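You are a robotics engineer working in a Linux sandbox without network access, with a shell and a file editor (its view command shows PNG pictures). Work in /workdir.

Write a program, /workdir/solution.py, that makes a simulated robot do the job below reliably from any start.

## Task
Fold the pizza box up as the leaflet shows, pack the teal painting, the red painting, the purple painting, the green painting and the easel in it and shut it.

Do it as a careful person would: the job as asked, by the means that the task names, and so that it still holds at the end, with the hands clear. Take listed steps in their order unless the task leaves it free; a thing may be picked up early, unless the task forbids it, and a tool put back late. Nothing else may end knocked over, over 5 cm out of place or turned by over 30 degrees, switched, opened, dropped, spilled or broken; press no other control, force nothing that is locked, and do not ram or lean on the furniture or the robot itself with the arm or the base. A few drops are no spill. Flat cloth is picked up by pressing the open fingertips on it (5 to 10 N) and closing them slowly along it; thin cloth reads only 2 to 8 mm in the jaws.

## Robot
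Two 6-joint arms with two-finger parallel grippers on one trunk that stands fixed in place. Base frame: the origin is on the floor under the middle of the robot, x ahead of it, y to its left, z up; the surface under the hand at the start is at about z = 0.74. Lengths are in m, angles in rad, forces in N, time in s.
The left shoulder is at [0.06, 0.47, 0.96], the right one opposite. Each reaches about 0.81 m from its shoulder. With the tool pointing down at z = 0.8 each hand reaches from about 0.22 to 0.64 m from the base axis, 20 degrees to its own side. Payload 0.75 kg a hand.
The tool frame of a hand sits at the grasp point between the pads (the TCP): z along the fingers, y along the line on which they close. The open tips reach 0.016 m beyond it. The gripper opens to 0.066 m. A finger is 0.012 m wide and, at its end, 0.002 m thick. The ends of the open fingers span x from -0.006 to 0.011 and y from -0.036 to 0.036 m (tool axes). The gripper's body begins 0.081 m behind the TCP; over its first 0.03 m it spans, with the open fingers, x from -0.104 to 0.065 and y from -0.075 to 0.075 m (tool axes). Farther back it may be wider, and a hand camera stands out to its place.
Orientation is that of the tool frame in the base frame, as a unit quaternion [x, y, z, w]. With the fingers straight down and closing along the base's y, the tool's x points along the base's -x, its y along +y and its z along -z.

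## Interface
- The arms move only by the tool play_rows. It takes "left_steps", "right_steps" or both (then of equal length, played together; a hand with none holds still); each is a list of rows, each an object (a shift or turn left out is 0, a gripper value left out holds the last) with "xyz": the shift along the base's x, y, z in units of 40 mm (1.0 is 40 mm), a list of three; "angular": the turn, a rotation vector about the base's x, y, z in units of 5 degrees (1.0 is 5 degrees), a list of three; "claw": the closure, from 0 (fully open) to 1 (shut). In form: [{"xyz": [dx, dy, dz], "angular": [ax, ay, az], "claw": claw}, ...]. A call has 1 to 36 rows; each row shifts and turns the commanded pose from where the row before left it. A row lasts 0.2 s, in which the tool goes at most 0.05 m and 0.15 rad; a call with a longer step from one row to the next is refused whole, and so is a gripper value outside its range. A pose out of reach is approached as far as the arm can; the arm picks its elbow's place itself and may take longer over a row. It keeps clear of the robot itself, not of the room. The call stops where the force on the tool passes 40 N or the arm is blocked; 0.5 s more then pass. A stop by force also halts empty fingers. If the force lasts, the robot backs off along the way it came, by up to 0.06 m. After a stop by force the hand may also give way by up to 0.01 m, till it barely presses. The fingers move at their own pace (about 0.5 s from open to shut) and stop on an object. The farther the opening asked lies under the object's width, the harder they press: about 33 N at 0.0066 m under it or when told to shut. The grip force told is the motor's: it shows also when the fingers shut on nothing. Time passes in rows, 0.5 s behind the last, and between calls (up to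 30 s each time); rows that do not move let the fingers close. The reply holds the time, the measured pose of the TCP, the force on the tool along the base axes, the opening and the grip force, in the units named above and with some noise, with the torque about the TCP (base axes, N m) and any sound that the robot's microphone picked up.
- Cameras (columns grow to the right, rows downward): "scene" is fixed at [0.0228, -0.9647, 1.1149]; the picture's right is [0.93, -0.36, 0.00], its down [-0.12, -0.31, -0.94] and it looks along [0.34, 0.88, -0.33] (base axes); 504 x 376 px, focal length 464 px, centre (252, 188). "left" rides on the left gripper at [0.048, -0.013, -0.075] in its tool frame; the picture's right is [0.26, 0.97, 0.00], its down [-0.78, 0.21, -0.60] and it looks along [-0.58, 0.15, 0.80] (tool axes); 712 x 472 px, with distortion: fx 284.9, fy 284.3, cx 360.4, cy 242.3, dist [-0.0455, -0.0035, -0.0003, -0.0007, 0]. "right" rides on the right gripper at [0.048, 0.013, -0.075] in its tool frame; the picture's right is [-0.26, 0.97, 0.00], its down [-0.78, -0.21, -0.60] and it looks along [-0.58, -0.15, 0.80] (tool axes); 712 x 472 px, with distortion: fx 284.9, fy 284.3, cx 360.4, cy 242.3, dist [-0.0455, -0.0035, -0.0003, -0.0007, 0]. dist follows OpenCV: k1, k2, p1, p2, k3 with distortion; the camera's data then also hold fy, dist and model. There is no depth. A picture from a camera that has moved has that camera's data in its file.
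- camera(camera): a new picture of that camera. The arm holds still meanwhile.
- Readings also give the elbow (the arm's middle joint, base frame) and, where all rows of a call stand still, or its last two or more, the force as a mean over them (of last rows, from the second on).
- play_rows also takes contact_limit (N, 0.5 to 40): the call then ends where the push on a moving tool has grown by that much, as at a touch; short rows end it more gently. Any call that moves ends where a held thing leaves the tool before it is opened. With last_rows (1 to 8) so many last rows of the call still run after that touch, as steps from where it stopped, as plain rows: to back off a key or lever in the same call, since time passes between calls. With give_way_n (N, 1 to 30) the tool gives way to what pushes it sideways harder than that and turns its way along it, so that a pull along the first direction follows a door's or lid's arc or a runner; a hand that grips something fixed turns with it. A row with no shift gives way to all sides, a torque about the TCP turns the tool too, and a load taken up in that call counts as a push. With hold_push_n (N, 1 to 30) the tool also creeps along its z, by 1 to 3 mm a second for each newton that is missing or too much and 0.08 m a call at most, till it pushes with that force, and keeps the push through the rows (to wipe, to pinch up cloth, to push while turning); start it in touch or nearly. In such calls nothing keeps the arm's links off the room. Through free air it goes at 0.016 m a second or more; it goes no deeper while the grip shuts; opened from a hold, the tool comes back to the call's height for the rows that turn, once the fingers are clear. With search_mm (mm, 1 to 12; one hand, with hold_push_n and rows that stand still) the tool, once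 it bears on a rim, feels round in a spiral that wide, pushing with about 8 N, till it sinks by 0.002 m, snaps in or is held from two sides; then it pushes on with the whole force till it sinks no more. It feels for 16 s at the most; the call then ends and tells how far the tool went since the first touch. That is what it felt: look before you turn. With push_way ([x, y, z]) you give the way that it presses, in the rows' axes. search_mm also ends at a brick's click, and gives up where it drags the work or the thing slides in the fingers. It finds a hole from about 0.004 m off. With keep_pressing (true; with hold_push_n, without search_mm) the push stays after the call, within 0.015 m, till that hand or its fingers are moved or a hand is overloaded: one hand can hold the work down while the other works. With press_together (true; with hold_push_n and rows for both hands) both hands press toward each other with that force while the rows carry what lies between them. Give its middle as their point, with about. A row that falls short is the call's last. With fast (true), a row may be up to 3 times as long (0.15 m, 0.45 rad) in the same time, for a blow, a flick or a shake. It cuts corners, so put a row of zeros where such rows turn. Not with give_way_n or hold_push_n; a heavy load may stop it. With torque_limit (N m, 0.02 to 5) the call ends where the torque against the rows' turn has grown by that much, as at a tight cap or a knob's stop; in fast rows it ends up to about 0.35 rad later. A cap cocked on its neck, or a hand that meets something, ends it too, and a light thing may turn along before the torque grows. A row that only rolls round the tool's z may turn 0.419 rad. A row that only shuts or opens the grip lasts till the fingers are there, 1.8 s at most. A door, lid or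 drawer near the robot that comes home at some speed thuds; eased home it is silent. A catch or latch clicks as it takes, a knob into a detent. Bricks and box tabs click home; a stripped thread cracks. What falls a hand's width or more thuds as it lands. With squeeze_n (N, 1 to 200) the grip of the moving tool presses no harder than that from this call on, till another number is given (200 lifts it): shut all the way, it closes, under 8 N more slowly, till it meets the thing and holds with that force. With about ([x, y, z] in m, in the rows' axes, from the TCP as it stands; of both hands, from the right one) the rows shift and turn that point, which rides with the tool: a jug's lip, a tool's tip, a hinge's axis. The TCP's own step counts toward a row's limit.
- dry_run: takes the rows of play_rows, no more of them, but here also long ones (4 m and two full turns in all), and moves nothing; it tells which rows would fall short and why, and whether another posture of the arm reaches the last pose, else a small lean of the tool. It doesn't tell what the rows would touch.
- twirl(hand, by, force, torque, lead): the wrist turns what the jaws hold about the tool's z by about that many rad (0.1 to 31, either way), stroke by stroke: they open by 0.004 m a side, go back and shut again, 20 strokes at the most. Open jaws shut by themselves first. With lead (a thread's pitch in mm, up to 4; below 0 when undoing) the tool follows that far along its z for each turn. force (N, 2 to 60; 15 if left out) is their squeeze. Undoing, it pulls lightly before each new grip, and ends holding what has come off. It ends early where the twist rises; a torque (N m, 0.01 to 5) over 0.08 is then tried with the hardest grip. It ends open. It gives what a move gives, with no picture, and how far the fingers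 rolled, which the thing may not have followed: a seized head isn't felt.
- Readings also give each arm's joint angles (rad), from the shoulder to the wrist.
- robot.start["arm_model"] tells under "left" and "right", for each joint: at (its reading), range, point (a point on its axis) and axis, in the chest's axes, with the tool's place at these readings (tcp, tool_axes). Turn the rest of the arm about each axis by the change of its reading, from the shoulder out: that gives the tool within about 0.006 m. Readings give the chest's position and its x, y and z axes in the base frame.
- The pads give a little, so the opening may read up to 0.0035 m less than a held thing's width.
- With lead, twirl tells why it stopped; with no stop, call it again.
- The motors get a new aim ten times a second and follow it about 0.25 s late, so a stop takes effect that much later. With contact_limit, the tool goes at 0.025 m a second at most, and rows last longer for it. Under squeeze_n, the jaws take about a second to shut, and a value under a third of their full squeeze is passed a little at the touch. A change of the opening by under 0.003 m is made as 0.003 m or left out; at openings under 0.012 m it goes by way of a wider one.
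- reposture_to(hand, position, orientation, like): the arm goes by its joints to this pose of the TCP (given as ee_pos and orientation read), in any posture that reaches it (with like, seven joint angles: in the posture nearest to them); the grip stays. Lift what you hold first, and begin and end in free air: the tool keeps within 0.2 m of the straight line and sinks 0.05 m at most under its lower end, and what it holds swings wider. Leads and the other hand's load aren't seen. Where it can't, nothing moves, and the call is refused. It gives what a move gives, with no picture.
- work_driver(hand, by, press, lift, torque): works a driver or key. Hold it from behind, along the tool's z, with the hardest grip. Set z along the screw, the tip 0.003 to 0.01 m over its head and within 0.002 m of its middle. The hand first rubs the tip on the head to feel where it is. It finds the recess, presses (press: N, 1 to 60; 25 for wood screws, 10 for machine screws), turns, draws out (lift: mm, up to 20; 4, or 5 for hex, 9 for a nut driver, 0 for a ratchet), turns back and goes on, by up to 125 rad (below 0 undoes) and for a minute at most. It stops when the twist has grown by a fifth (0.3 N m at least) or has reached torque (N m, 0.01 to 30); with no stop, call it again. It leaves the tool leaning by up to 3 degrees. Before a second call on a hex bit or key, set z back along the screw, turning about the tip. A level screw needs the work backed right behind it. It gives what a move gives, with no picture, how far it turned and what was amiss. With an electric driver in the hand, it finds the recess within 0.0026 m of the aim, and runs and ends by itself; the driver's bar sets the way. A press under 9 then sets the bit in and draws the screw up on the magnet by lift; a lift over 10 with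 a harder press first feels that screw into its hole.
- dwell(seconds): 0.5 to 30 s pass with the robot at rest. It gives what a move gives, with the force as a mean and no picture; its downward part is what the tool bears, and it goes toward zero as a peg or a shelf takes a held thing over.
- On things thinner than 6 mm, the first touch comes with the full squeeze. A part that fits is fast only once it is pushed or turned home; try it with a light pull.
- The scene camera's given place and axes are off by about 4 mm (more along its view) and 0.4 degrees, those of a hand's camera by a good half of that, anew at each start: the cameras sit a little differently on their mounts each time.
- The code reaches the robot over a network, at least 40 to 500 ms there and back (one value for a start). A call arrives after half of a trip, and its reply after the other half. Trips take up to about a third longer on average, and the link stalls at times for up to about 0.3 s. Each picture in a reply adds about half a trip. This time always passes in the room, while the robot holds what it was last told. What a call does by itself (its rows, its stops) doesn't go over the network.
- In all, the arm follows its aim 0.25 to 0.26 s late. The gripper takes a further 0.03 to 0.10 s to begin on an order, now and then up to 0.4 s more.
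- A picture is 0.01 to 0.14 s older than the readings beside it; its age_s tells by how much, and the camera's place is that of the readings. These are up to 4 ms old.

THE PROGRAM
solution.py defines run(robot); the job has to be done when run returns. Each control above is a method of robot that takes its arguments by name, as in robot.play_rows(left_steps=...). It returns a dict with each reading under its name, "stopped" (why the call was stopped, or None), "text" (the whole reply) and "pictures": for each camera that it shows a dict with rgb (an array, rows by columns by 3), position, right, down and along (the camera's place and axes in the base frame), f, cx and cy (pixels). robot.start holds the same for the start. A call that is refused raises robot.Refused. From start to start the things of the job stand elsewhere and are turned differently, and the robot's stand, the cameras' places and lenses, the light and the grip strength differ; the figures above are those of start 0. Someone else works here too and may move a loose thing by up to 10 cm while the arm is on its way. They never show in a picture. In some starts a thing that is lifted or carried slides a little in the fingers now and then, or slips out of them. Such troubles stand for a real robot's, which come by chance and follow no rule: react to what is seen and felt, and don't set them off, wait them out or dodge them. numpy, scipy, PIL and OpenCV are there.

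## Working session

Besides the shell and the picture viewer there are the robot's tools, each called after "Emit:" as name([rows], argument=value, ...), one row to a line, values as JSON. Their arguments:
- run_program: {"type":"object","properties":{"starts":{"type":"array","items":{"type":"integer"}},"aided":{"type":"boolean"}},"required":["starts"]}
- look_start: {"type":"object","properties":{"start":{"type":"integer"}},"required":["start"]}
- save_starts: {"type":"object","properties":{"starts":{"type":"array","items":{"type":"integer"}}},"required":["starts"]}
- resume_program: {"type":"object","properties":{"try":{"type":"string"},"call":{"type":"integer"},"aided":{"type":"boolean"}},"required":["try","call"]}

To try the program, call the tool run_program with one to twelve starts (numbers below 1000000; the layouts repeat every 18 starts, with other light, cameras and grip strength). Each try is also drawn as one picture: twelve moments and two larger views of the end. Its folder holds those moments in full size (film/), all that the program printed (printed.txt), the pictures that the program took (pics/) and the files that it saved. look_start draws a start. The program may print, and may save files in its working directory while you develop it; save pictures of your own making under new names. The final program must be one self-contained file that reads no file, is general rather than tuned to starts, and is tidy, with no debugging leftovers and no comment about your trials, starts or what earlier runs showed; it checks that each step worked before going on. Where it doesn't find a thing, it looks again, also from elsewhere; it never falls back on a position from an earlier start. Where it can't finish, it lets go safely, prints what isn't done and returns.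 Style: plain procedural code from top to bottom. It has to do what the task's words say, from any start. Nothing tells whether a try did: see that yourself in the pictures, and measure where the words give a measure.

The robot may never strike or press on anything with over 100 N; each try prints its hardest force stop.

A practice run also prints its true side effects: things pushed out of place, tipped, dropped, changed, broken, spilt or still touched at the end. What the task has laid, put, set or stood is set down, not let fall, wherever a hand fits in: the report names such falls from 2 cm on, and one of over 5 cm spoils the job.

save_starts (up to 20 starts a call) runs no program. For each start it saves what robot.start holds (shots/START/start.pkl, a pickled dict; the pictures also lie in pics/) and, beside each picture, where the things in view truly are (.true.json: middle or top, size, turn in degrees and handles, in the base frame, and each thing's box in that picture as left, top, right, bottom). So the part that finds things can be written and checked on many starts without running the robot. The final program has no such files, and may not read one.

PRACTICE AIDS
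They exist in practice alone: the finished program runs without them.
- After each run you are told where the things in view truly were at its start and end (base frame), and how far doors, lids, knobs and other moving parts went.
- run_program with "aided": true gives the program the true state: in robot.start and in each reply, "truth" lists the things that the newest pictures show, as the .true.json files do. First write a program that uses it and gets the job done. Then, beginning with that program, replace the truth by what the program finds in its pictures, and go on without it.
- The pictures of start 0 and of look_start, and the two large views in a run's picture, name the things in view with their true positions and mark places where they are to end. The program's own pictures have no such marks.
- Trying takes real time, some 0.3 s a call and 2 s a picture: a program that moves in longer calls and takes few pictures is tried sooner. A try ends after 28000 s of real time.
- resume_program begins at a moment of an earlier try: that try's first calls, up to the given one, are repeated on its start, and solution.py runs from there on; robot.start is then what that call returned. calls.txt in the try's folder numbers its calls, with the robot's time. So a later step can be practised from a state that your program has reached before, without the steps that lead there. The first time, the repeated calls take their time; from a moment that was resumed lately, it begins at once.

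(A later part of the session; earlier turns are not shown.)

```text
truly, at the end (base frame, m): pizza box middle [0.465, -0.241, 0.741], turned -176.0 degrees; teal painting middle [0.482, 0.176, 0.757], turned -111.0 degrees; pizza box inside top [0.465, -0.243, 0.743], turned -176.0 degrees; red painting middle [0.449, 0.092, 0.757], turned -110.0 degrees; purple painting middle [0.57, 0.142, 0.757], turned -112.0 degrees; green painting middle [0.538, 0.058, 0.757], turned -109.0 degrees; easel middle [0.643, 0.066, 0.758], turned -111.0 degrees; pizza box back wall middle [0.474, -0.356, 0.741], turned to -0.0 degrees (shut 90.0, open 0.0); pizza box left side middle [0.585, -0.232, 0.741], turned to 0.0 degrees (shut 90.0, open 0.0); pizza box right side middle [0.344, -0.25, 0.741], turned to 0.0 degrees (shut 90.0, open 0.0); pizza box left back ear middle [0.594, -0.347, 0.741], turned to 0.0 degrees (shut 90.0, open 0.0); pizza box right back ear middle [0.353, -0.365, 0.741], turned to 0.0 degrees (shut 90.0, open 0.0); pizza box front wall middle [0.456, -0.125, 0.741], turned to -0.0 degrees (shut 90.0, open 0.0); pizza box wall top middle [0.454, -0.098, 0.741], turned to -0.0 degrees (shut 90.0, open 0.0); pizza box lid middle [0.482, -0.467, 0.741], turned to 0.0 degrees (shut 90.0, open 0.0); pizza box left front ear middle [0.576, -0.115, 0.741], turned to -0.0 degrees (shut 90.0, open 0.0)
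truly, parts that move: pizza box back wall turns from 90 (shut) to 0 (open) degrees: -0 at the start, -0 to -0 on the way, -0 at the end; pizza box left side turns from 90 (shut) to 0 (open) degrees: 0 at the start, 0 to 0 on the way, 0 at the end; pizza box right side turns from 90 (shut) to 0 (open) degrees: 0 at the start, 0 to 0 on the way, 0 at the end; pizza box left back ear turns from 90 (shut) to 0 (open) degrees: 0 at the start, 0 to 0 on the way, 0 at the end; pizza box right back ear turns from 90 (shut) to 0 (open) degrees: 0 at the start, 0 to 0 on the way, 0 at the end; pizza box front wall turns from 90 (shut) to 0 (open) degrees: -0 at the start, -0 to -0 on the way, -0 at the end; pizza box wall top turns from 90 (shut) to 0 (open) degrees: -0 at the start, -0 to -0 on the way, -0 at the end; pizza box lid turns from 90 (shut) to 0 (open) degrees: 0 at the start, 0 to 0 on the way, 0 at the end
Traceback (most recent call last):
  File "solution.py", line 2195, in run
    try: experiment(restore(wrap(robot)) if CK else make_job(wrap(robot)))
         ~~~~~~~~~~^^^^^^^^^^^^^^^^^^^^^^^^^^^^^^^^^^^^^^^^^^^^^^^^^^^^^^^
  File "solution.py", line 2262, in experiment
    survey(job); look(job,'scene'); set_gauge(job); checkpoint(job,'cal')
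    ~~~~~~^^^^^
  File "solution.py", line 884, in survey
    park(job, "left")
    ~~~~^^^^^^^^^^^^^
  File "solution.py", line 821, in park
    swing(job, hand, point)
    ~~~~~^^^^^^^^^^^^^^^^^^
  File "solution.py", line 793, in swing
    if not play(job, {hand: [pose(*chain(arm, q)[:2], point.opening) for q in route]}):
           ~~~~^^^^^^^^^^^^^^^^^^^^^^^^^^^^^^^^^^^^^^^^^^^^^^^^^^^^^^^^^^^^^^^^^^^^^^^
  File "solution.py", line 2157, in play
    r = _play(job, *a, **k); auto_ck(job)
  File "solution.py", line 264, in play
    reply = take_reply(job, job.robot.play_rows(**steps, **options))
                            ~~~~~~~~~~~~~~~~~~~^^^^^^^^^^^^^^^^^^^^
  File "solution.py", line 2122, in call
    r = getattr(robot, name)(**kw)
Refused: -0.0015151515151514694 is not a number from 0 to 1

start 21: the program ran to its end; ended at 2442 s after 945 calls; force stops 0; side effects: none; picture: runs/094_start21/film.png
truly, at the start (base frame, m): pizza box middle [0.347, -0.229, 0.741], turned -154.0 degrees; teal painting middle [0.485, 0.259, 0.757], turned 174.0 degrees; pizza box inside top [0.348, -0.231, 0.743], turned -154.0 degrees; red painting middle [0.396, 0.269, 0.757], turned 175.0 degrees; purple painting middle [0.476, 0.165, 0.757], turned 173.0 degrees; green painting middle [0.386, 0.174, 0.757], turned 176.0 degrees; easel middle [0.421, 0.075, 0.758], turned 174.0 degrees; mini painting board middle [0.431, 0.17, 0.744], turned 174.0 degrees; pizza box front wall middle [0.297, -0.125, 0.741], turned to -0.0 degrees (shut 90.0, open 0.0); pizza box wall top middle [0.285, -0.1, 0.741], turned to -0.0 degrees (shut 90.0, open 0.0); pizza box inner wall middle [0.274, -0.076, 0.741], turned to 0.0 degrees (shut 90.0, open 0.0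); pizza box left front ear middle [0.405, -0.071, 0.741], turned to -0.0 degrees (shut 90.0, open 0.0); pizza box right front ear middle [0.188, -0.175, 0.741], turned to -0.0 degrees (shut 90.0, open 0.0); pizza box left side middle [0.456, -0.177, 0.741], turned to 0.0 degrees (shut 90.0, open 0.0); pizza box right side middle [0.238, -0.281, 0.741], turned to 0.0 degrees (shut 90.0, open 0.0); pizza box back wall middle [0.397, -0.333, 0.741], turned to -0.0 degrees (shut 90.0, open 0.0)
truly, at the end (base frame, m): pizza box middle [0.349, -0.172, 0.741], turned -180.0 degrees; teal painting middle [0.405, -0.205, 0.751], turned 91.0 degrees; pizza box inside top [0.349, -0.174, 0.743], turned -180.0 degrees; red painting middle [0.348, -0.208, 0.751], turned 90.0 degrees; purple painting middle [0.292, -0.206, 0.751], turned 91.0 degrees; easel middle [0.385, -0.136, 0.752], turned 90.0 degrees; pizza box back wall middle [0.349, -0.264, 0.766], turned to 87.5 degrees (shut 90.0, open 0.0); pizza box right back ear middle [0.28, -0.261, 0.766], turned to 89.5 degrees (shut 90.0, open 0.0); pizza box left back ear middle [0.419, -0.26, 0.766], turned to 89.5 degrees (shut 90.0, open 0.0); pizza box lid middle [0.349, -0.179, 0.786], turned to 94.6 degrees (shut 90.0, open 0.0); pizza box right lid wing middle [0.259, -0.177, 0.767], turned to 95.4 degrees (shut 90.0, open 0.0); pizza box right side middle [0.252, -0.173, 0.766], turned to 89.6 degrees (shut 90.0, open 0.0); pizza box left lid wing middle [0.439, -0.176, 0.767], turned to 94.0 degrees (shut 90.0, open 0.0); pizza box left side middle [0.445, -0.171, 0.766], turned to 89.6 degrees (shut 90.0, open 0.0); mini painting board middle [0.431, 0.169, 0.744], turned 174.0 degrees; pizza box wall top middle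 [0.348, -0.083, 0.789], turned to 90.8 degrees (shut 90.0, open 0.0)
truly, parts that move: pizza box front wall turns from 90 (shut) to 0 (open) degrees: -0 at the start, -1.1 to 90.7 on the way, 89.4 at the end; pizza box wall top turns from 90 (shut) to 0 (open) degrees: -0 at the start, -0.1 to 96.6 on the way, 90.8 at the end; pizza box inner wall turns from 90 (shut) to 0 (open) degrees: 0 at the start, 0 to 110.1 on the way, 88.4 at the end; pizza box left front ear turns from 90 (shut) to 0 (open) degrees: -0 at the start, -24.4 to 143.5 on the way, 89.6 at the end; pizza box right front ear turns from 90 (shut) to 0 (open) degrees: -0 at the start, -58.5 to 145.1 on the way, 89.6 at the end; pizza box left side turns from 90 (shut) to 0 (open) degrees: 0 at the start, 0 to 145 on the way, 89.6 at the end; pizza box right side turns from 90 (shut) to 0 (open) degrees: 0 at the start, 0 to 155 on the way, 89.6 at the end; pizza box back wall turns from 90 (shut) to 0 (open) degrees: -0 at the start, -0.3 to 90.5 on the way, 87.5 at the end
CHECKPOINT back call 686 t 1872 348 -176 y0 t0 | be84,84 w95,96,59 L33,10
CHECKPOINT packed call 904 t 2322 349 -175 y1 t0 | be84,84 w95,96,59 L32,10
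CHECKPOINT end call 945 t 2442 349 -172 y0 t0 | be90,90 w94,95,85 L88,95

start 34: the program ran to its end; ended at 2544 s after 922 calls; force stops 1, the hardest at 46 N; side effects: none; picture: runs/094_start34/film.png
truly, at the start (base frame, m): pizza box middle [0.383, -0.212, 0.741], turned -171.0 degrees; teal painting middle [0.462, 0.14, 0.757], turned -74.0 degrees; pizza box inside top [0.383, -0.213, 0.743], turned -171.0 degrees; red painting middle [0.487, 0.054, 0.757], turned -73.0 degrees; purple painting middle [0.553, 0.167, 0.757], turned -75.0 degrees; green painting middle [0.579, 0.081, 0.757], turned -72.0 degrees; easel middle [0.657, 0.151, 0.758], turned -74.0 degrees; pizza box front wall middle [0.366, -0.097, 0.741], turned to -0.0 degrees (shut 90.0, open 0.0); pizza box wall top middle [0.362, -0.07, 0.741], turned to -0.0 degrees (shut 90.0, open 0.0); pizza box left side middle [0.503, -0.193, 0.741], turned to 0.0 degrees (shut 90.0, open 0.0); pizza box inner wall middle [0.358, -0.043, 0.741], turned to 0.0 degrees (shut 90.0, open 0.0); pizza box right side middle [0.264, -0.23, 0.741], turned to 0.0 degrees (shut 90.0, open 0.0); pizza box left front ear middle [0.485, -0.077, 0.741], turned to -0.0 degrees (shut 90.0, open 0.0); pizza box right front ear middle [0.246, -0.114, 0.741], turned to -0.0 degrees (shut 90.0, open 0.0); pizza box back wall middle [0.401, -0.326, 0.741], turned to -0.0 degrees (shut 90.0, open 0.0); pizza box left back ear middle [0.52, -0.307, 0.741], turned to 0.0 degrees (shut 90.0, open 0.0)
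truly, at the end (base frame, m): pizza box inside top [0.356, -0.156, 0.743], turned -180.0 degrees; easel middle [0.391, -0.122, 0.752], turned -89.0 degrees; pizza box back wall middle [0.356, -0.247, 0.766], turned to 87.6 degrees (shut 90.0, open 0.0); pizza box right back ear middle [0.286, -0.243, 0.766], turned to 89.4 degrees (shut 90.0, open 0.0); pizza box lid middle [0.356, -0.161, 0.786], turned to 94.6 degrees (shut 90.0, open 0.0); pizza box right lid wing middle [0.265, -0.159, 0.767], turned to 94.1 degrees (shut 90.0, open 0.0); pizza box right side middle [0.259, -0.155, 0.766], turned to 89.6 degrees (shut 90.0, open 0.0); pizza box left lid wing middle [0.445, -0.159, 0.768], turned to 98.1 degrees (shut 90.0, open 0.0); pizza box left side middle [0.452, -0.154, 0.766], turned to 89.7 degrees (shut 90.0, open 0.0); pizza box wall top middle [0.355, -0.066, 0.789], turned to 93.0 degrees (shut 90.0, open 0.0); pizza box lid flap middle [0.355, -0.074, 0.763], turned to 85.1 degrees (shut 90.0, open 0.0); pizza box inner wall middle [0.355, -0.07, 0.766], turned to 86.2 degrees (shut 90.0, open 0.0); box leaflet middle [0.709, -0.309, 0.873], turned -92.0 degrees; pizza box front wall middle [0.355, -0.063, 0.766], turned to 89.4 degrees (shut 90.0, open 0.0)
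truly, parts that move: pizza box front wall turns from 90 (shut) to 0 (open) degrees: -0 at the start, -2 to 91.3 on the way, 89.4 at the end; pizza box wall top turns from 90 (shut) to 0 (open) degrees: -0 at the start, -0.2 to 98 on the way, 93 at the end; pizza box left side turns from 90 (shut) to 0 (open) degrees: 0 at the start, 0 to 158.1 on the way, 89.7 at the end; pizza box inner wall turns from 90 (shut) to 0 (open) degrees: 0 at the start, 0 to 110 on the way, 86.2 at the end; pizza box right side turns from 90 (shut) to 0 (open) degrees: 0 at the start, 0 to 145 on the way, 89.6 at the end; pizza box left front ear turns from 90 (shut) to 0 (open) degrees: -0 at the start, -69.6 to 145.2 on the way, 89.6 at the end; pizza box right front ear turns from 90 (shut) to 0 (open) degrees: -0 at the start, -24.4 to 145.4 on the way, 89.6 at the end; pizza box back wall turns from 90 (shut) to 0 (open) degrees: -0 at the start, -0.5 to 90.5 on the way, 87.6 at the end
CHECKPOINT back call 634 t 1852 352 -182 y1 t0 | be84,84 w99,95,45 L32,12
CHECKPOINT packed call 825 t 2253 352 -182 y1 t0 | be84,84 w99,95,45 L32,12
CHECKPOINT end call 922 t 2543 356 -154 y0 t0 | s90,90 fe90,90 be89,89 F89,93,86 w98,94,85 L88,95

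start 32: the program ran to its end; ended at 18 s after 9 calls; force stops 0; side effects: none; picture: runs/094_start32/film.png
truly, at the start (base frame, m): pizza box middle [0.431, -0.329, 0.741], turned 152.0 degrees; teal painting middle [0.49, 0.215, 0.757], turned -110.0 degrees; pizza box inside top [0.43, -0.33, 0.743], turned 152.0 degrees; red painting middle [0.458, 0.131, 0.757], turned -110.0 degrees; purple painting middle [0.579, 0.182, 0.757], turned -112.0 degrees; green painting middle [0.547, 0.098, 0.757], turned -108.0 degrees; easel middle [0.652, 0.107, 0.758], turned -110.0 degrees; pizza box right front ear middle [0.378, -0.169, 0.741], turned to -0.0 degrees (shut 90.0, open 0.0); pizza box right side middle [0.324, -0.273, 0.741], turned to 0.0 degrees (shut 90.0, open 0.0); pizza box wall top middle [0.497, -0.202, 0.741], turned to -0.0 degrees (shut 90.0, open 0.0); pizza box inner wall middle [0.509, -0.178, 0.741], turned to 0.0 degrees (shut 90.0, open 0.0); pizza box front wall middle [0.484, -0.226, 0.741], turned to -0.0 degrees (shut 90.0, open 0.0); mini painting board middle [0.563, 0.14, 0.744], turned -110.0 degrees; pizza box right back ear middle [0.271, -0.375, 0.741], turned to 0.0 degrees (shut 90.0, open 0.0); pizza box left front ear middle [0.592, -0.28, 0.741], turned to -0.0 degrees (shut 90.0, open 0.0); pizza box back wall middle [0.377, -0.431, 0.741], turned to -0.0 degrees (shut 90.0, open 0.0)
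truly, at the end (base frame, m): pizza box middle [0.431, -0.329, 0.741], turned 152.0 degrees; teal painting middle [0.49, 0.215, 0.757], turned -110.0 degrees; pizza box inside top [0.43, -0.33, 0.743], turned 152.0 degrees; red painting middle [0.458, 0.131, 0.757], turned -110.0 degrees; purple painting middle [0.579, 0.182, 0.757], turned -112.0 degrees; green painting middle [0.547, 0.098, 0.757], turned -108.0 degrees; easel middle [0.652, 0.107, 0.758], turned -110.0 degrees; pizza box front wall middle [0.484, -0.226, 0.741], turned to -0.0 degrees (shut 90.0, open 0.0); pizza box wall top middle [0.497, -0.202, 0.741], turned to -0.0 degrees (shut 90.0, open 0.0); pizza box right side middle [0.324, -0.273, 0.741], turned to 0.0 degrees (shut 90.0, open 0.0); pizza box inner wall middle [0.509, -0.178, 0.741], turned to 0.0 degrees (shut 90.0, open 0.0); pizza box right front ear middle [0.378, -0.169, 0.741], turned to -0.0 degrees (shut 90.0, open 0.0); pizza box left side middle [0.538, -0.385, 0.741], turned to 0.0 degrees (shut 90.0, open 0.0); pizza box left front ear middle [0.592, -0.28, 0.741], turned to -0.0 degrees (shut 90.0, open 0.0); pizza box back wall middle [0.377, -0.431, 0.741], turned to -0.0 degrees (shut 90.0, open 0.0); pizza box right back ear middle [0.271, -0.375, 0.741], turned to 0.0 degrees (shut 90.0, open 0.0)
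truly, parts that move: pizza box right front ear turns from 90 (shut) to 0 (open) degrees: -0 at the start, -0 to -0 on the way, -0 at the end; pizza box right side turns from 90 (shut) to 0 (open) degrees: 0 at the start, 0 to 0 on the way, 0 at the end; pizza box wall top turns from 90 (shut) to 0 (open) degrees: -0 at the start, -0 to -0 on the way, -0 at the end; pizza box inner wall turns from 90 (shut) to 0 (open) degrees: 0 at the start, 0 to 0 on the way, 0 at the end; pizza box front wall turns from 90 (shut) to 0 (open) degrees: -0 at the start, -0 to -0 on the way, -0 at the end; pizza box right back ear turns from 90 (shut) to 0 (open) degrees: 0 at the start, 0 to 0 on the way, 0 at the end; pizza box left front ear turns from 90 (shut) to 0 (open) degrees: -0 at the start, -0 to -0 on the way, -0 at the end; pizza box back wall turns from 90 (shut) to 0 (open) degrees: -0 at the start, -0 to -0 on the way, -0 at the end
FAILED the flat box was not found

start 28: the program ran to its end; ended at 472 s after 224 calls; force stops 0; side effects: none; picture: runs/094_start28/film.png
truly, at the start (base frame, m): pizza box middle [0.386, -0.319, 0.741], turned -161.0 degrees; teal painting middle [0.355, 0.043, 0.757], turned 7.0 degrees; pizza box inside top [0.386, -0.321, 0.743], turned -161.0 degrees; red painting middle [0.444, 0.054, 0.757], turned 8.0 degrees; purple painting middle [0.343, 0.137, 0.757], turned 6.0 degrees; green painting middle [0.432, 0.149, 0.757], turned 9.0 degrees; easel middle [0.375, 0.237, 0.758], turned 7.0 degrees; pizza box inner wall middle [0.329, -0.159, 0.741], turned to 0.0 degrees (shut 90.0, open 0.0); pizza box wall top middle [0.338, -0.184, 0.741], turned to -0.0 degrees (shut 90.0, open 0.0); pizza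 box front wall middle [0.347, -0.21, 0.741], turned to -0.0 degrees (shut 90.0, open 0.0); mini painting board middle [0.387, 0.143, 0.744], turned 7.0 degrees; pizza box right front ear middle [0.233, -0.248, 0.741], turned to -0.0 degrees (shut 90.0, open 0.0); pizza box left front ear middle [0.46, -0.169, 0.741], turned to -0.0 degrees (shut 90.0, open 0.0); pizza box right side middle [0.272, -0.359, 0.741], turned to 0.0 degrees (shut 90.0, open 0.0); pizza box left side middle [0.499, -0.279, 0.741], turned to 0.0 degrees (shut 90.0, open 0.0); pizza box back wall middle [0.424, -0.429, 0.741], turned to -0.0 degrees (shut 90.0, open 0.0)
truly, at the end (base frame, m): pizza box middle [0.386, -0.319, 0.741], turned -161.0 degrees; teal painting middle [0.446, -0.335, 0.751], turned 19.0 degrees; pizza box inside top [0.386, -0.321, 0.743], turned -161.0 degrees; red painting middle [0.391, -0.354, 0.751], turned 19.0 degrees; purple painting middle [0.339, -0.373, 0.751], turned 21.0 degrees; green painting middle [0.328, -0.307, 0.751], turned 20.0 degrees; easel middle [0.406, -0.279, 0.752], turned -71.0 degrees; pizza box right back ear middle [0.31, -0.468, 0.741], turned to 0.0 degrees (shut 90.0, open 0.0); pizza box right side middle [0.272, -0.359, 0.741], turned to 0.0 degrees (shut 90.0, open 0.0); pizza box back wall middle [0.424, -0.429, 0.741], turned to 0.0 degrees (shut 90.0, open 0.0); pizza box right lid wing middle [0.357, -0.572, 0.741], turned to 0.0 degrees (shut 90.0, open 0.0); pizza box lid middle [0.46, -0.533, 0.741], turned to 0.0 degrees (shut 90.0, open 0.0); pizza box right front ear middle [0.233, -0.248, 0.741], turned to -0.0 degrees (shut 90.0, open 0.0); pizza box front wall middle [0.347, -0.21, 0.741], turned to 0.0 degrees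 (shut 90.0, open 0.0); pizza box left back ear middle [0.537, -0.388, 0.741], turned to 0.0 degrees (shut 90.0, open 0.0); pizza box left side middle [0.499, -0.279, 0.741], turned to 0.0 degrees (shut 90.0, open 0.0)
truly, parts that move: pizza box inner wall turns from 90 (shut) to 0 (open) degrees: 0 at the start, 0 to 0 on the way, 0 at the end; pizza box wall top turns from 90 (shut) to 0 (open) degrees: -0 at the start, -0 to -0 on the way, 0 at the end; pizza box front wall turns from 90 (shut) to 0 (open) degrees: -0 at the start, -0 to -0 on the way, 0 at the end; pizza box right front ear turns from 90 (shut) to 0 (open) degrees: -0 at the start, -0 to -0 on the way, -0 at the end; pizza box left front ear turns from 90 (shut) to 0 (open) degrees: -0 at the start, -0 to -0 on the way, 0 at the end; pizza box right side turns from 90 (shut) to 0 (open) degrees: 0 at the start, 0 to 0 on the way, 0 at the end; pizza box left side turns from 90 (shut) to 0 (open) degrees: 0 at the start, 0 to 0 on the way, 0 at the end; pizza box back wall turns from 90 (shut) to 0 (open) degrees: -0 at the start, -0 to -0 on the way, 0 at the end
CHECKPOINT packed call 222 t 466 386 -319 y19 t0 | 
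CHECKPOINT end call 224 t 472 386 -319 y19 t0 |

start 31: the program ran to its end; ended at 444 s after 213 calls; force stops 0; side effects: none; picture: runs/094_start31/film.png
truly, at the start (base frame, m): pizza box middle [0.336, -0.337, 0.741], turned 171.0 degrees; teal painting middle [0.479, 0.173, 0.757], turned 176.0 degrees; pizza box inside top [0.336, -0.339, 0.743], turned 171.0 degrees; red painting middle [0.389, 0.18, 0.757], turned 176.0 degrees; purple painting middle [0.471, 0.078, 0.757], turned 174.0 degrees; green painting middle [0.382, 0.085, 0.757], turned 178.0 degrees; easel middle [0.419, -0.013, 0.758], turned 176.0 degrees; pizza box left side middle [0.456, -0.355, 0.741], turned to 0.0 degrees (shut 90.0, open 0.0); pizza box left front ear middle [0.473, -0.239, 0.741], turned to -0.0 degrees (shut 90.0, open 0.0); pizza box front wall middle [0.353, -0.223, 0.741], turned to -0.0 degrees (shut 90.0, open 0.0); box leaflet middle [0.617, -0.317, 0.873], turned -87.0 degrees; pizza box wall top middle [0.357, -0.196, 0.741], turned to -0.0 degrees (shut 90.0, open 0.0); mini painting board middle [0.427, 0.082, 0.744], turned 176.0 degrees; pizza box inner wall middle [0.361, -0.169, 0.741], turned to 0.0 degrees (shut 90.0, open 0.0); pizza box left back ear middle [0.438, -0.469, 0.741], turned to 0.0 degrees (shut 90.0, open 0.0); pizza box back wall middle [0.319, -0.452, 0.741], turned to -0.0 degrees (shut 90.0, open 0.0)
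truly, at the end (base frame, m): pizza box middle [0.336, -0.337, 0.741], turned 171.0 degrees; teal painting middle [0.387, -0.381, 0.751], turned 82.0 degrees; pizza box inside top [0.336, -0.339, 0.743], turned 171.0 degrees; red painting middle [0.327, -0.373, 0.751], turned 171.0 degrees; purple painting middle [0.274, -0.363, 0.751], turned 80.0 degrees; green painting middle [0.293, -0.301, 0.751], turned 81.0 degrees; easel middle [0.377, -0.313, 0.752], turned 80.0 degrees; pizza box back wall middle [0.319, -0.452, 0.741], turned to 0.0 degrees (shut 90.0, open 0.0); pizza box left back ear middle [0.438, -0.469, 0.741], turned to 0.0 degrees (shut 90.0, open 0.0); pizza box right back ear middle [0.2, -0.434, 0.741], turned to 0.0 degrees (shut 90.0, open 0.0); pizza box lid middle [0.303, -0.561, 0.741], turned to 0.0 degrees (shut 90.0, open 0.0); pizza box left side middle [0.456, -0.355, 0.741], turned to 0.0 degrees (shut 90.0, open 0.0); pizza box right side middle [0.217, -0.32, 0.741], turned to 0.0 degrees (shut 90.0, open 0.0); pizza box left lid wing middle [0.412, -0.581, 0.741], turned to 0.0 degrees (shut 90.0, open 0.0); pizza box right lid wing middle [0.193, -0.548, 0.741], turned to 0.0 degrees (shut 90.0, open 0.0); pizza box front wall middle [0.353, -0.223, 0.741], turned to 0.0 degrees (shut 90.0, open 0.0)
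truly, parts that move: pizza box left side turns from 90 (shut) to 0 (open) degrees: 0 at the start, 0 to 0 on the way, 0 at the end; pizza box left front ear turns from 90 (shut) to 0 (open) degrees: -0 at the start, -0 to -0 on the way, 0 at the end; pizza box front wall turns from 90 (shut) to 0 (open) degrees: -0 at the start, -0 to -0 on the way, 0 at the end; pizza box wall top turns from 90 (shut) to 0 (open) degrees: -0 at the start, -0 to -0 on the way, 0 at the end; pizza box inner wall turns from 90 (shut) to 0 (open) degrees: 0 at the start, 0 to 0 on the way, 0 at the end; pizza box left back ear turns from 90 (shut) to 0 (open) degrees: 0 at the start, 0 to 0 on the way, 0 at the end; pizza box back wall turns from 90 (shut) to 0 (open) degrees: -0 at the start, -0 to -0 on the way, 0 at the end; pizza box right side turns from 90 (shut) to 0 (open) degrees: 0 at the start, 0 to 0 on the way, 0 at the end
CHECKPOINT packed call 211 t 437 336 -337 y-9 t0 | 
CHECKPOINT end call 213 t 443 336 -337 y-9 t0 |

start 26: the program ran to its end; ended at 432 s after 226 calls; force stops 0; side effects: none; picture: runs/094_start26/film.png
truly, at the start (base frame, m): pizza box middle [0.44, -0.277, 0.741], turned -165.0 degrees; teal painting middle [0.624, 0.206, 0.757], turned 135.0 degrees; pizza box inside top [0.44, -0.279, 0.743], turned -165.0 degrees; red painting middle [0.56, 0.27, 0.757], turned 136.0 degrees; purple painting middle [0.556, 0.139, 0.757], turned 133.0 degrees; green painting middle [0.493, 0.203, 0.757], turned 137.0 degrees; easel middle [0.457, 0.104, 0.758], turned 135.0 degrees; pizza box inner wall middle [0.396, -0.113, 0.741], turned to 0.0 degrees (shut 90.0, open 0.0); pizza box wall top middle [0.403, -0.139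, 0.741], turned to -0.0 degrees (shut 90.0, open 0.0); pizza box front wall middle [0.41, -0.165, 0.741], turned to -0.0 degrees (shut 90.0, open 0.0); pizza box right front ear middle [0.293, -0.195, 0.741], turned to -0.0 degrees (shut 90.0, open 0.0); mini painting board middle [0.525, 0.171, 0.744], turned 135.0 degrees; pizza box left front ear middle [0.526, -0.133, 0.741], turned to -0.0 degrees (shut 90.0, open 0.0); pizza box right side middle [0.323, -0.308, 0.741], turned to 0.0 degrees (shut 90.0, open 0.0); pizza box left side middle [0.556, -0.246, 0.741], turned to 0.0 degrees (shut 90.0, open 0.0); pizza box back wall middle [0.47, -0.389, 0.741], turned to -0.0 degrees (shut 90.0, open 0.0)
truly, at the end (base frame, m): pizza box middle [0.44, -0.277, 0.741], turned -165.0 degrees; teal painting middle [0.5, -0.295, 0.751], turned 104.0 degrees; pizza box inside top [0.44, -0.279, 0.743], turned -165.0 degrees; red painting middle [0.445, -0.311, 0.751], turned 105.0 degrees; purple painting middle [0.39, -0.326, 0.751], turned 105.0 degrees; green painting middle [0.383, -0.259, 0.751], turned 105.0 degrees; easel middle [0.466, -0.238, 0.752], turned -75.0 degrees; pizza box right back ear middle [0.353, -0.42, 0.741], turned to 0.0 degrees (shut 90.0, open 0.0); pizza box right side middle [0.323, -0.308, 0.741], turned to 0.0 degrees (shut 90.0, open 0.0); pizza box right lid wing middle [0.392, -0.528, 0.741], turned to 0.0 degrees (shut 90.0, open 0.0); pizza box back wall middle [0.47, -0.389, 0.741], turned to 0.0 degrees (shut 90.0, open 0.0); pizza box lid middle [0.498, -0.496, 0.741], turned to -0.0 degrees (shut 90.0, open 0.0); pizza box right front ear middle [0.293, -0.195, 0.742], turned to 0.0 degrees (shut 90.0, open 0.0); pizza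 box left back ear middle [0.586, -0.357, 0.741], turned to 0.0 degrees (shut 90.0, open 0.0); pizza box front wall middle [0.41, -0.165, 0.742], turned to 0.0 degrees (shut 90.0, open 0.0); pizza box lid flap middle [0.526, -0.598, 0.741], turned to 0.0 degrees (shut 90.0, open 0.0)
truly, parts that move: pizza box inner wall turns from 90 (shut) to 0 (open) degrees: 0 at the start, 0 to 0 on the way, -0 at the end; pizza box wall top turns from 90 (shut) to 0 (open) degrees: -0 at the start, -0 to -0 on the way, -0 at the end; pizza box front wall turns from 90 (shut) to 0 (open) degrees: -0 at the start, -0 to -0 on the way, 0 at the end; pizza box right front ear turns from 90 (shut) to 0 (open) degrees: -0 at the start, -0 to -0 on the way, 0 at the end; pizza box left front ear turns from 90 (shut) to 0 (open) degrees: -0 at the start, -0 to -0 on the way, 0 at the end; pizza box right side turns from 90 (shut) to 0 (open) degrees: 0 at the start, 0 to 0 on the way, 0 at the end; pizza box left side turns from 90 (shut) to 0 (open) degrees: 0 at the start, 0 to 0 on the way, 0 at the end; pizza box back wall turns from 90 (shut) to 0 (open) degrees: -0 at the start, -0 to -0 on the way, 0 at the end
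CHECKPOINT packed call 224 t 428 440 -277 y15 t0 | 
CHECKPOINT end call 226 t 432 440 -277 y15 t0 |
```

```bash
cd /workdir; for s in 18 24 29 20 25 21 34 28; do echo "## $s"; grep -E "began|^real|CHECKPOINT|STOP|SLIP|not seen|FAILED" runs/094_start$s/dev.txt | cut -c1-130; done; cat runs/094_start32/dev.txt; ls runs/094_start32/pics
```

```text
## 18
began 03:14:39 False
CHECKPOINT cal call 49 t 115 319 -186 y-22 t0 | 
CHECKPOINT sides call 211 t 486 415 -253 y-4 t0 | s83,85 fe2,-12 be-7,-12
CHECKPOINT ears call 266 t 654 379 -256 y1 t0 | s84,86 fe83,84 be83,84
CHECKPOINT top call 334 t 802 375 -280 y2 t0 | s84,85 fe83,83 be82,83 F-0,28,1
  STOP 359 stopped in row 5 (left hand): the held thing left the tool; the commanded pose is now the 
CHECKPOINT front call 382 t 922 362 -248 y-2 t0 | s90,90 fe90,90 be82,83 F89,94,85
CHECKPOINT far wing call 459 t 1134 359 -185 y-4 t0 | s90,90 fe90,90 be82,83 F89,94,86 w98,0,0
  STOP 516 stopped in row 10 (right hand): the force on the tool passed its limit at 46 N (the readin
CHECKPOINT near wing call 533 t 1316 390 -187 y3 t0 | s90,90 fe90,90 be82,83 F89,94,86 w98,95,0
CHECKPOINT flap call 587 t 1433 391 -189 y3 t0 | s90,90 fe90,90 be82,83 F89,94,86 w98,95,58
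CHECKPOINT back call 629 t 1563 342 -186 y0 t0 | s90,90 fe90,90 be85,85 F89,93,86 w98,95,58 L35,7
  STOP 658 stopped in row 6 (right hand): the held thing left the tool; the commanded pose is now the
SLIPPED teal painting
not seen teal painting 0.26751488771371834
CHECKPOINT packed call 884 t 2037 342 -186 y0 t0 | s90,90 fe90,90 be85,85 F89,93,86 w98,95,58 L35,7
CHECKPOINT end call 924 t 2144 345 -184 y-1 t0 | s90,90 fe90,90 be89,90 F89,94,86 w97,94,85 L88,95
real 2630.4697983264923 cpu 87.418441516
## 24
began 03:15:28 False
CHECKPOINT cal call 44 t 125 419 -271 y-18 t0 | 
  STOP 188 stopped in row 9 (right hand): the held thing left the tool; the commanded pose is now the
CHECKPOINT sides call 196 t 530 421 -299 y-5 t0 | s85,87 fe-10,-14 be-10,-14
CHECKPOINT ears call 251 t 723 382 -285 y3 t0 | s86,87 fe84,84 be84,84 F-1,0,0
  STOP 317 stopped in row 18 (right hand): the held thing left the tool; the commanded pose is now th
CHECKPOINT top call 322 t 910 379 -308 y5 t0 | s86,87 fe84,84 be84,84 F-0,30,1
  STOP 353 stopped in row 2 (right hand): the held thing left the tool; the commanded pose is now the
CHECKPOINT front call 372 t 1062 359 -266 y-3 t0 | be83,84
CHECKPOINT far wing call 458 t 1325 351 -185 y-4 t0 | be83,84 w97,0,0
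CHECKPOINT near wing call 540 t 1565 411 -169 y11 t0 | be83,84 w97,95,0
  STOP 578 stopped in row 10 (right hand): the held thing left the tool; the commanded pose is now th
  STOP 579 stopped in row 1 (right hand): the held thing left the tool; the commanded pose is now the
CHECKPOINT flap call 586 t 1691 380 -173 y4 t0 | be83,84 w97,95,44
CHECKPOINT back call 630 t 1846 342 -185 y0 t0 | be85,85 w97,95,44 L38,-0
not seen red painting 0.19359074191220124
CHECKPOINT packed call 797 t 2204 342 -185 y0 t0 | be85,85 w97,95,44 L38,-0
CHECKPOINT end call 837 t 2333 344 -178 y1 t0 | be90,90 w96,94,85 L88,95
real 2768.4181220531464 cpu 92.018875195
## 29
began 03:14:40 False
CHECKPOINT cal call 38 t 80 449 -374 y1 t0 | 
CHECKPOINT sides call 186 t 424 383 -292 y-2 t0 | s83,82 fe-5,-4 be-5,-4
CHECKPOINT ears call 239 t 582 394 -279 y3 t0 | s83,84 fe83,83 be83,83 F-1,0,0
CHECKPOINT top call 319 t 751 388 -291 y5 t0 | s83,83 fe83,83 be82,83 F-0,34,1
  STOP 346 stopped in row 10 (right hand): the held thing left the tool; the commanded pose is now th
CHECKPOINT front call 366 t 873 367 -264 y-1 t0 | be82,83
CHECKPOINT far wing call 447 t 1100 364 -181 y-3 t0 | be82,83 w96,0,0
CHECKPOINT near wing call 558 t 1385 402 -173 y7 t0 | be82,83 w95,96,0
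CHECKPOINT flap call 608 t 1500 402 -171 y7 t0 | be82,83 w95,95,59
CHECKPOINT back call 656 t 1646 358 -184 y1 t0 | be84,84 w95,95,59 L36,5
not seen red painting 0.1779473064720573
CHECKPOINT packed call 811 t 1910 358 -184 y1 t0 | be84,84 w95,95,59 L36,5
  STOP 835 stopped in row 12 (left hand): the held thing left the tool; the commanded pose is now the
CHECKPOINT end call 847 t 2016 358 -177 y2 t0 | be90,90 w95,95,85 L88,95
real 2536.0886130332947 cpu 90.77531729
## 20
began 03:15:25 False
CHECKPOINT cal call 40 t 98 424 -177 y-22 t0 | 
  STOP 144 stopped in row 8 (right hand): the held thing left the tool; the commanded pose is now the
  STOP 281 stopped in row 9 (right hand): the held thing left the tool; the commanded pose is now the
CHECKPOINT sides call 289 t 684 458 -250 y-9 t0 | s82,83 fe-7,-3 be-7,-3
CHECKPOINT ears call 342 t 849 392 -240 y3 t0 | s84,84 fe83,83 be83,83 F-1,0,1
CHECKPOINT top call 414 t 1001 387 -259 y5 t0 | s84,83 fe82,83 be83,83 F-0,29,1
  STOP 439 stopped in row 5 (left hand): the held thing left the tool; the commanded pose is now the 
CHECKPOINT front call 459 t 1122 369 -246 y-1 t0 | be83,82
CHECKPOINT far wing call 537 t 1329 369 -182 y-3 t0 | be83,82 w90,0,0
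  STOP 554 stopped in row 3 (right hand): the force on the tool passed its limit at 42 N (the reading
CHECKPOINT near wing call 632 t 1575 420 -168 y9 t0 | be83,82 w90,97,0
CHECKPOINT flap call 731 t 1788 396 -177 y5 t0 | be82,82 w90,96,52
CHECKPOINT back call 771 t 1916 353 -182 y1 t0 | be85,85 w90,96,47 L36,6
not seen purple painting 0.29862313147423586
not seen purple painting 0.3217560494165075
not seen purple painting 0.3394234446913693
not seen purple painting 0.27838346327680025
not seen purple painting 0.08321144719103607
CHECKPOINT packed call 999 t 2370 353 -182 y1 t0 | be85,85 w90,96,47 L36,6
  STOP 1026 stopped in row 14 (left hand): the held thing left the tool; the commanded pose is now the
CHECKPOINT end call 1038 t 2476 354 -178 y0 t0 | be90,90 w89,95,85 L88,95
real 3010.266449689865 cpu 90.081238175
## 25
began 03:15:03 False
CHECKPOINT cal call 47 t 108 358 -257 y-38 t0 | 
  STOP 180 stopped in row 2 (right hand): the force on the tool passed its limit at 45 N (the reading
CHECKPOINT sides call 213 t 496 439 -253 y-8 t0 | s88,85 fe-22,-11 be-23,-11
CHECKPOINT ears call 268 t 670 375 -242 y3 t0 | s90,86 fe81,84 be84,83 F-1,0,0
CHECKPOINT top call 338 t 813 376 -242 y4 t0 | s89,86 fe81,83 be84,83 F-0,30,1
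  STOP 360 stopped in row 3 (left hand): the held thing left the tool; the commanded pose is now the 
  STOP 364 stopped in row 10 (right hand): the held thing left the tool; the commanded pose is now th
CHECKPOINT front call 419 t 1032 357 -244 y-3 t0 | s90,90 fe90,90 be83,83 F89,94,86
CHECKPOINT far wing call 496 t 1253 339 -179 y-6 t0 | s90,90 fe90,90 be83,83 F89,94,86 w94,0,0
CHECKPOINT near wing call 574 t 1451 390 -176 y6 t0 | s90,90 fe90,90 be83,83 F89,94,86 w93,97,0
CHECKPOINT flap call 650 t 1630 375 -183 y5 t0 | s90,90 fe90,90 be83,83 F89,94,86 w93,97,58
CHECKPOINT back call 690 t 1753 339 -182 y1 t0 | s90,90 fe90,90 be84,84 F89,94,86 w93,97,58 L29,16
CHECKPOINT packed call 860 t 2059 339 -182 y1 t0 | s90,90 fe90,90 be84,84 F89,94,86 w93,97,58 L29,16
  STOP 885 stopped in row 11 (left hand): the held thing left the tool; the commanded pose is now the
CHECKPOINT end call 897 t 2165 339 -180 y1 t0 | s90,90 fe90,90 be89,89 F89,94,86 w93,96,85 L88,95
real 2671.37291264534 cpu 81.277349839
## 21
began 03:14:41 False
CHECKPOINT cal call 46 t 117 347 -229 y26 t0 | 
  STOP 188 stopped in row 9 (right hand): the held thing left the tool; the commanded pose is now the
CHECKPOINT sides call 206 t 531 435 -251 y-5 t0 | s84,90 fe-9,-26 be-9,-26
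CHECKPOINT ears call 259 t 703 389 -244 y3 t0 | s85,91 fe83,84 be84,83
CHECKPOINT top call 336 t 890 384 -260 y4 t0 | s85,91 fe82,83 be84,83 F-0,35,1
CHECKPOINT front call 380 t 1011 366 -243 y-4 t0 | be84,82
CHECKPOINT far wing call 476 t 1287 362 -181 y-4 t0 | be84,82 w95,0,0
CHECKPOINT near wing call 555 t 1504 398 -175 y4 t0 | be84,82 w95,96,0
CHECKPOINT flap call 615 t 1642 399 -176 y4 t0 | be84,82 w95,96,58
CHECKPOINT back call 686 t 1872 348 -176 y0 t0 | be84,84 w95,96,59 L33,10
CHECKPOINT packed call 904 t 2322 349 -175 y1 t0 | be84,84 w95,96,59 L32,10
  STOP 933 stopped in row 13 (left hand): the held thing left the tool; the commanded pose is now the
CHECKPOINT end call 945 t 2442 349 -172 y0 t0 | be90,90 w94,95,85 L88,95
real 2871.9991676807404 cpu 89.930400847
## 34
began 03:15:02 False
CHECKPOINT cal call 42 t 116 383 -212 y9 t0 | 
  STOP 99 stopped in row 12 (right hand): the held thing left the tool; the commanded pose is now th
  STOP 113 stopped in row 11 (right hand): the held thing left the tool; the commanded pose is now th
CHECKPOINT sides call 205 t 563 414 -243 y-2 t0 | s93,85 fe-38,-10 be-38,-10
CHECKPOINT ears call 275 t 796 385 -240 y2 t0 | s91,85 fe84,84 be82,84 F-1,0,0
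  STOP 339 stopped in row 18 (right hand): the held thing left the tool; the commanded pose is now th
CHECKPOINT top call 344 t 965 380 -264 y4 t0 | s91,85 fe83,83 be82,84 F-0,26,1
  STOP 358 stopped in row 12 (right hand): the force on the tool passed its limit at 46 N (the readin
  STOP 397 stopped in row 10 (right hand): the held thing left the tool; the commanded pose is now th
CHECKPOINT front call 416 t 1187 363 -241 y-1 t0 | be82,84
CHECKPOINT far wing call 478 t 1389 364 -177 y-3 t0 | be82,84 w99,0,0
CHECKPOINT near wing call 555 t 1615 398 -171 y7 t0 | be82,84 w99,95,0
CHECKPOINT flap call 593 t 1713 398 -170 y6 t0 | be82,84 w99,95,48
CHECKPOINT back call 634 t 1852 352 -182 y1 t0 | be84,84 w99,95,45 L32,12
CHECKPOINT packed call 825 t 2253 352 -182 y1 t0 | be84,84 w99,95,45 L32,12
CHECKPOINT end call 922 t 2543 356 -154 y0 t0 | s90,90 fe90,90 be89,89 F89,93,86 w98,94,85 L88,95
real 3151.41787815094 cpu 90.546342716
## 28
began 03:15:28 True
CHECKPOINT cal call 43 t 108 386 -319 y19 t0 | 
CHECKPOINT packed call 222 t 466 386 -319 y19 t0 | 
CHECKPOINT end call 224 t 472 386 -319 y19 t0 | 
real 505.6575880050659 cpu 25.81717362
began 03:15:27 True
FAILED the flat box was not found
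000_left.json
000_left.png
000_right.json
000_right.png
000_scene.json
000_scene.png
004_right.json
004_right.png
006_right.json
006_right.png
009_right.json
009_right.png
011_right.json
011_right.png
```

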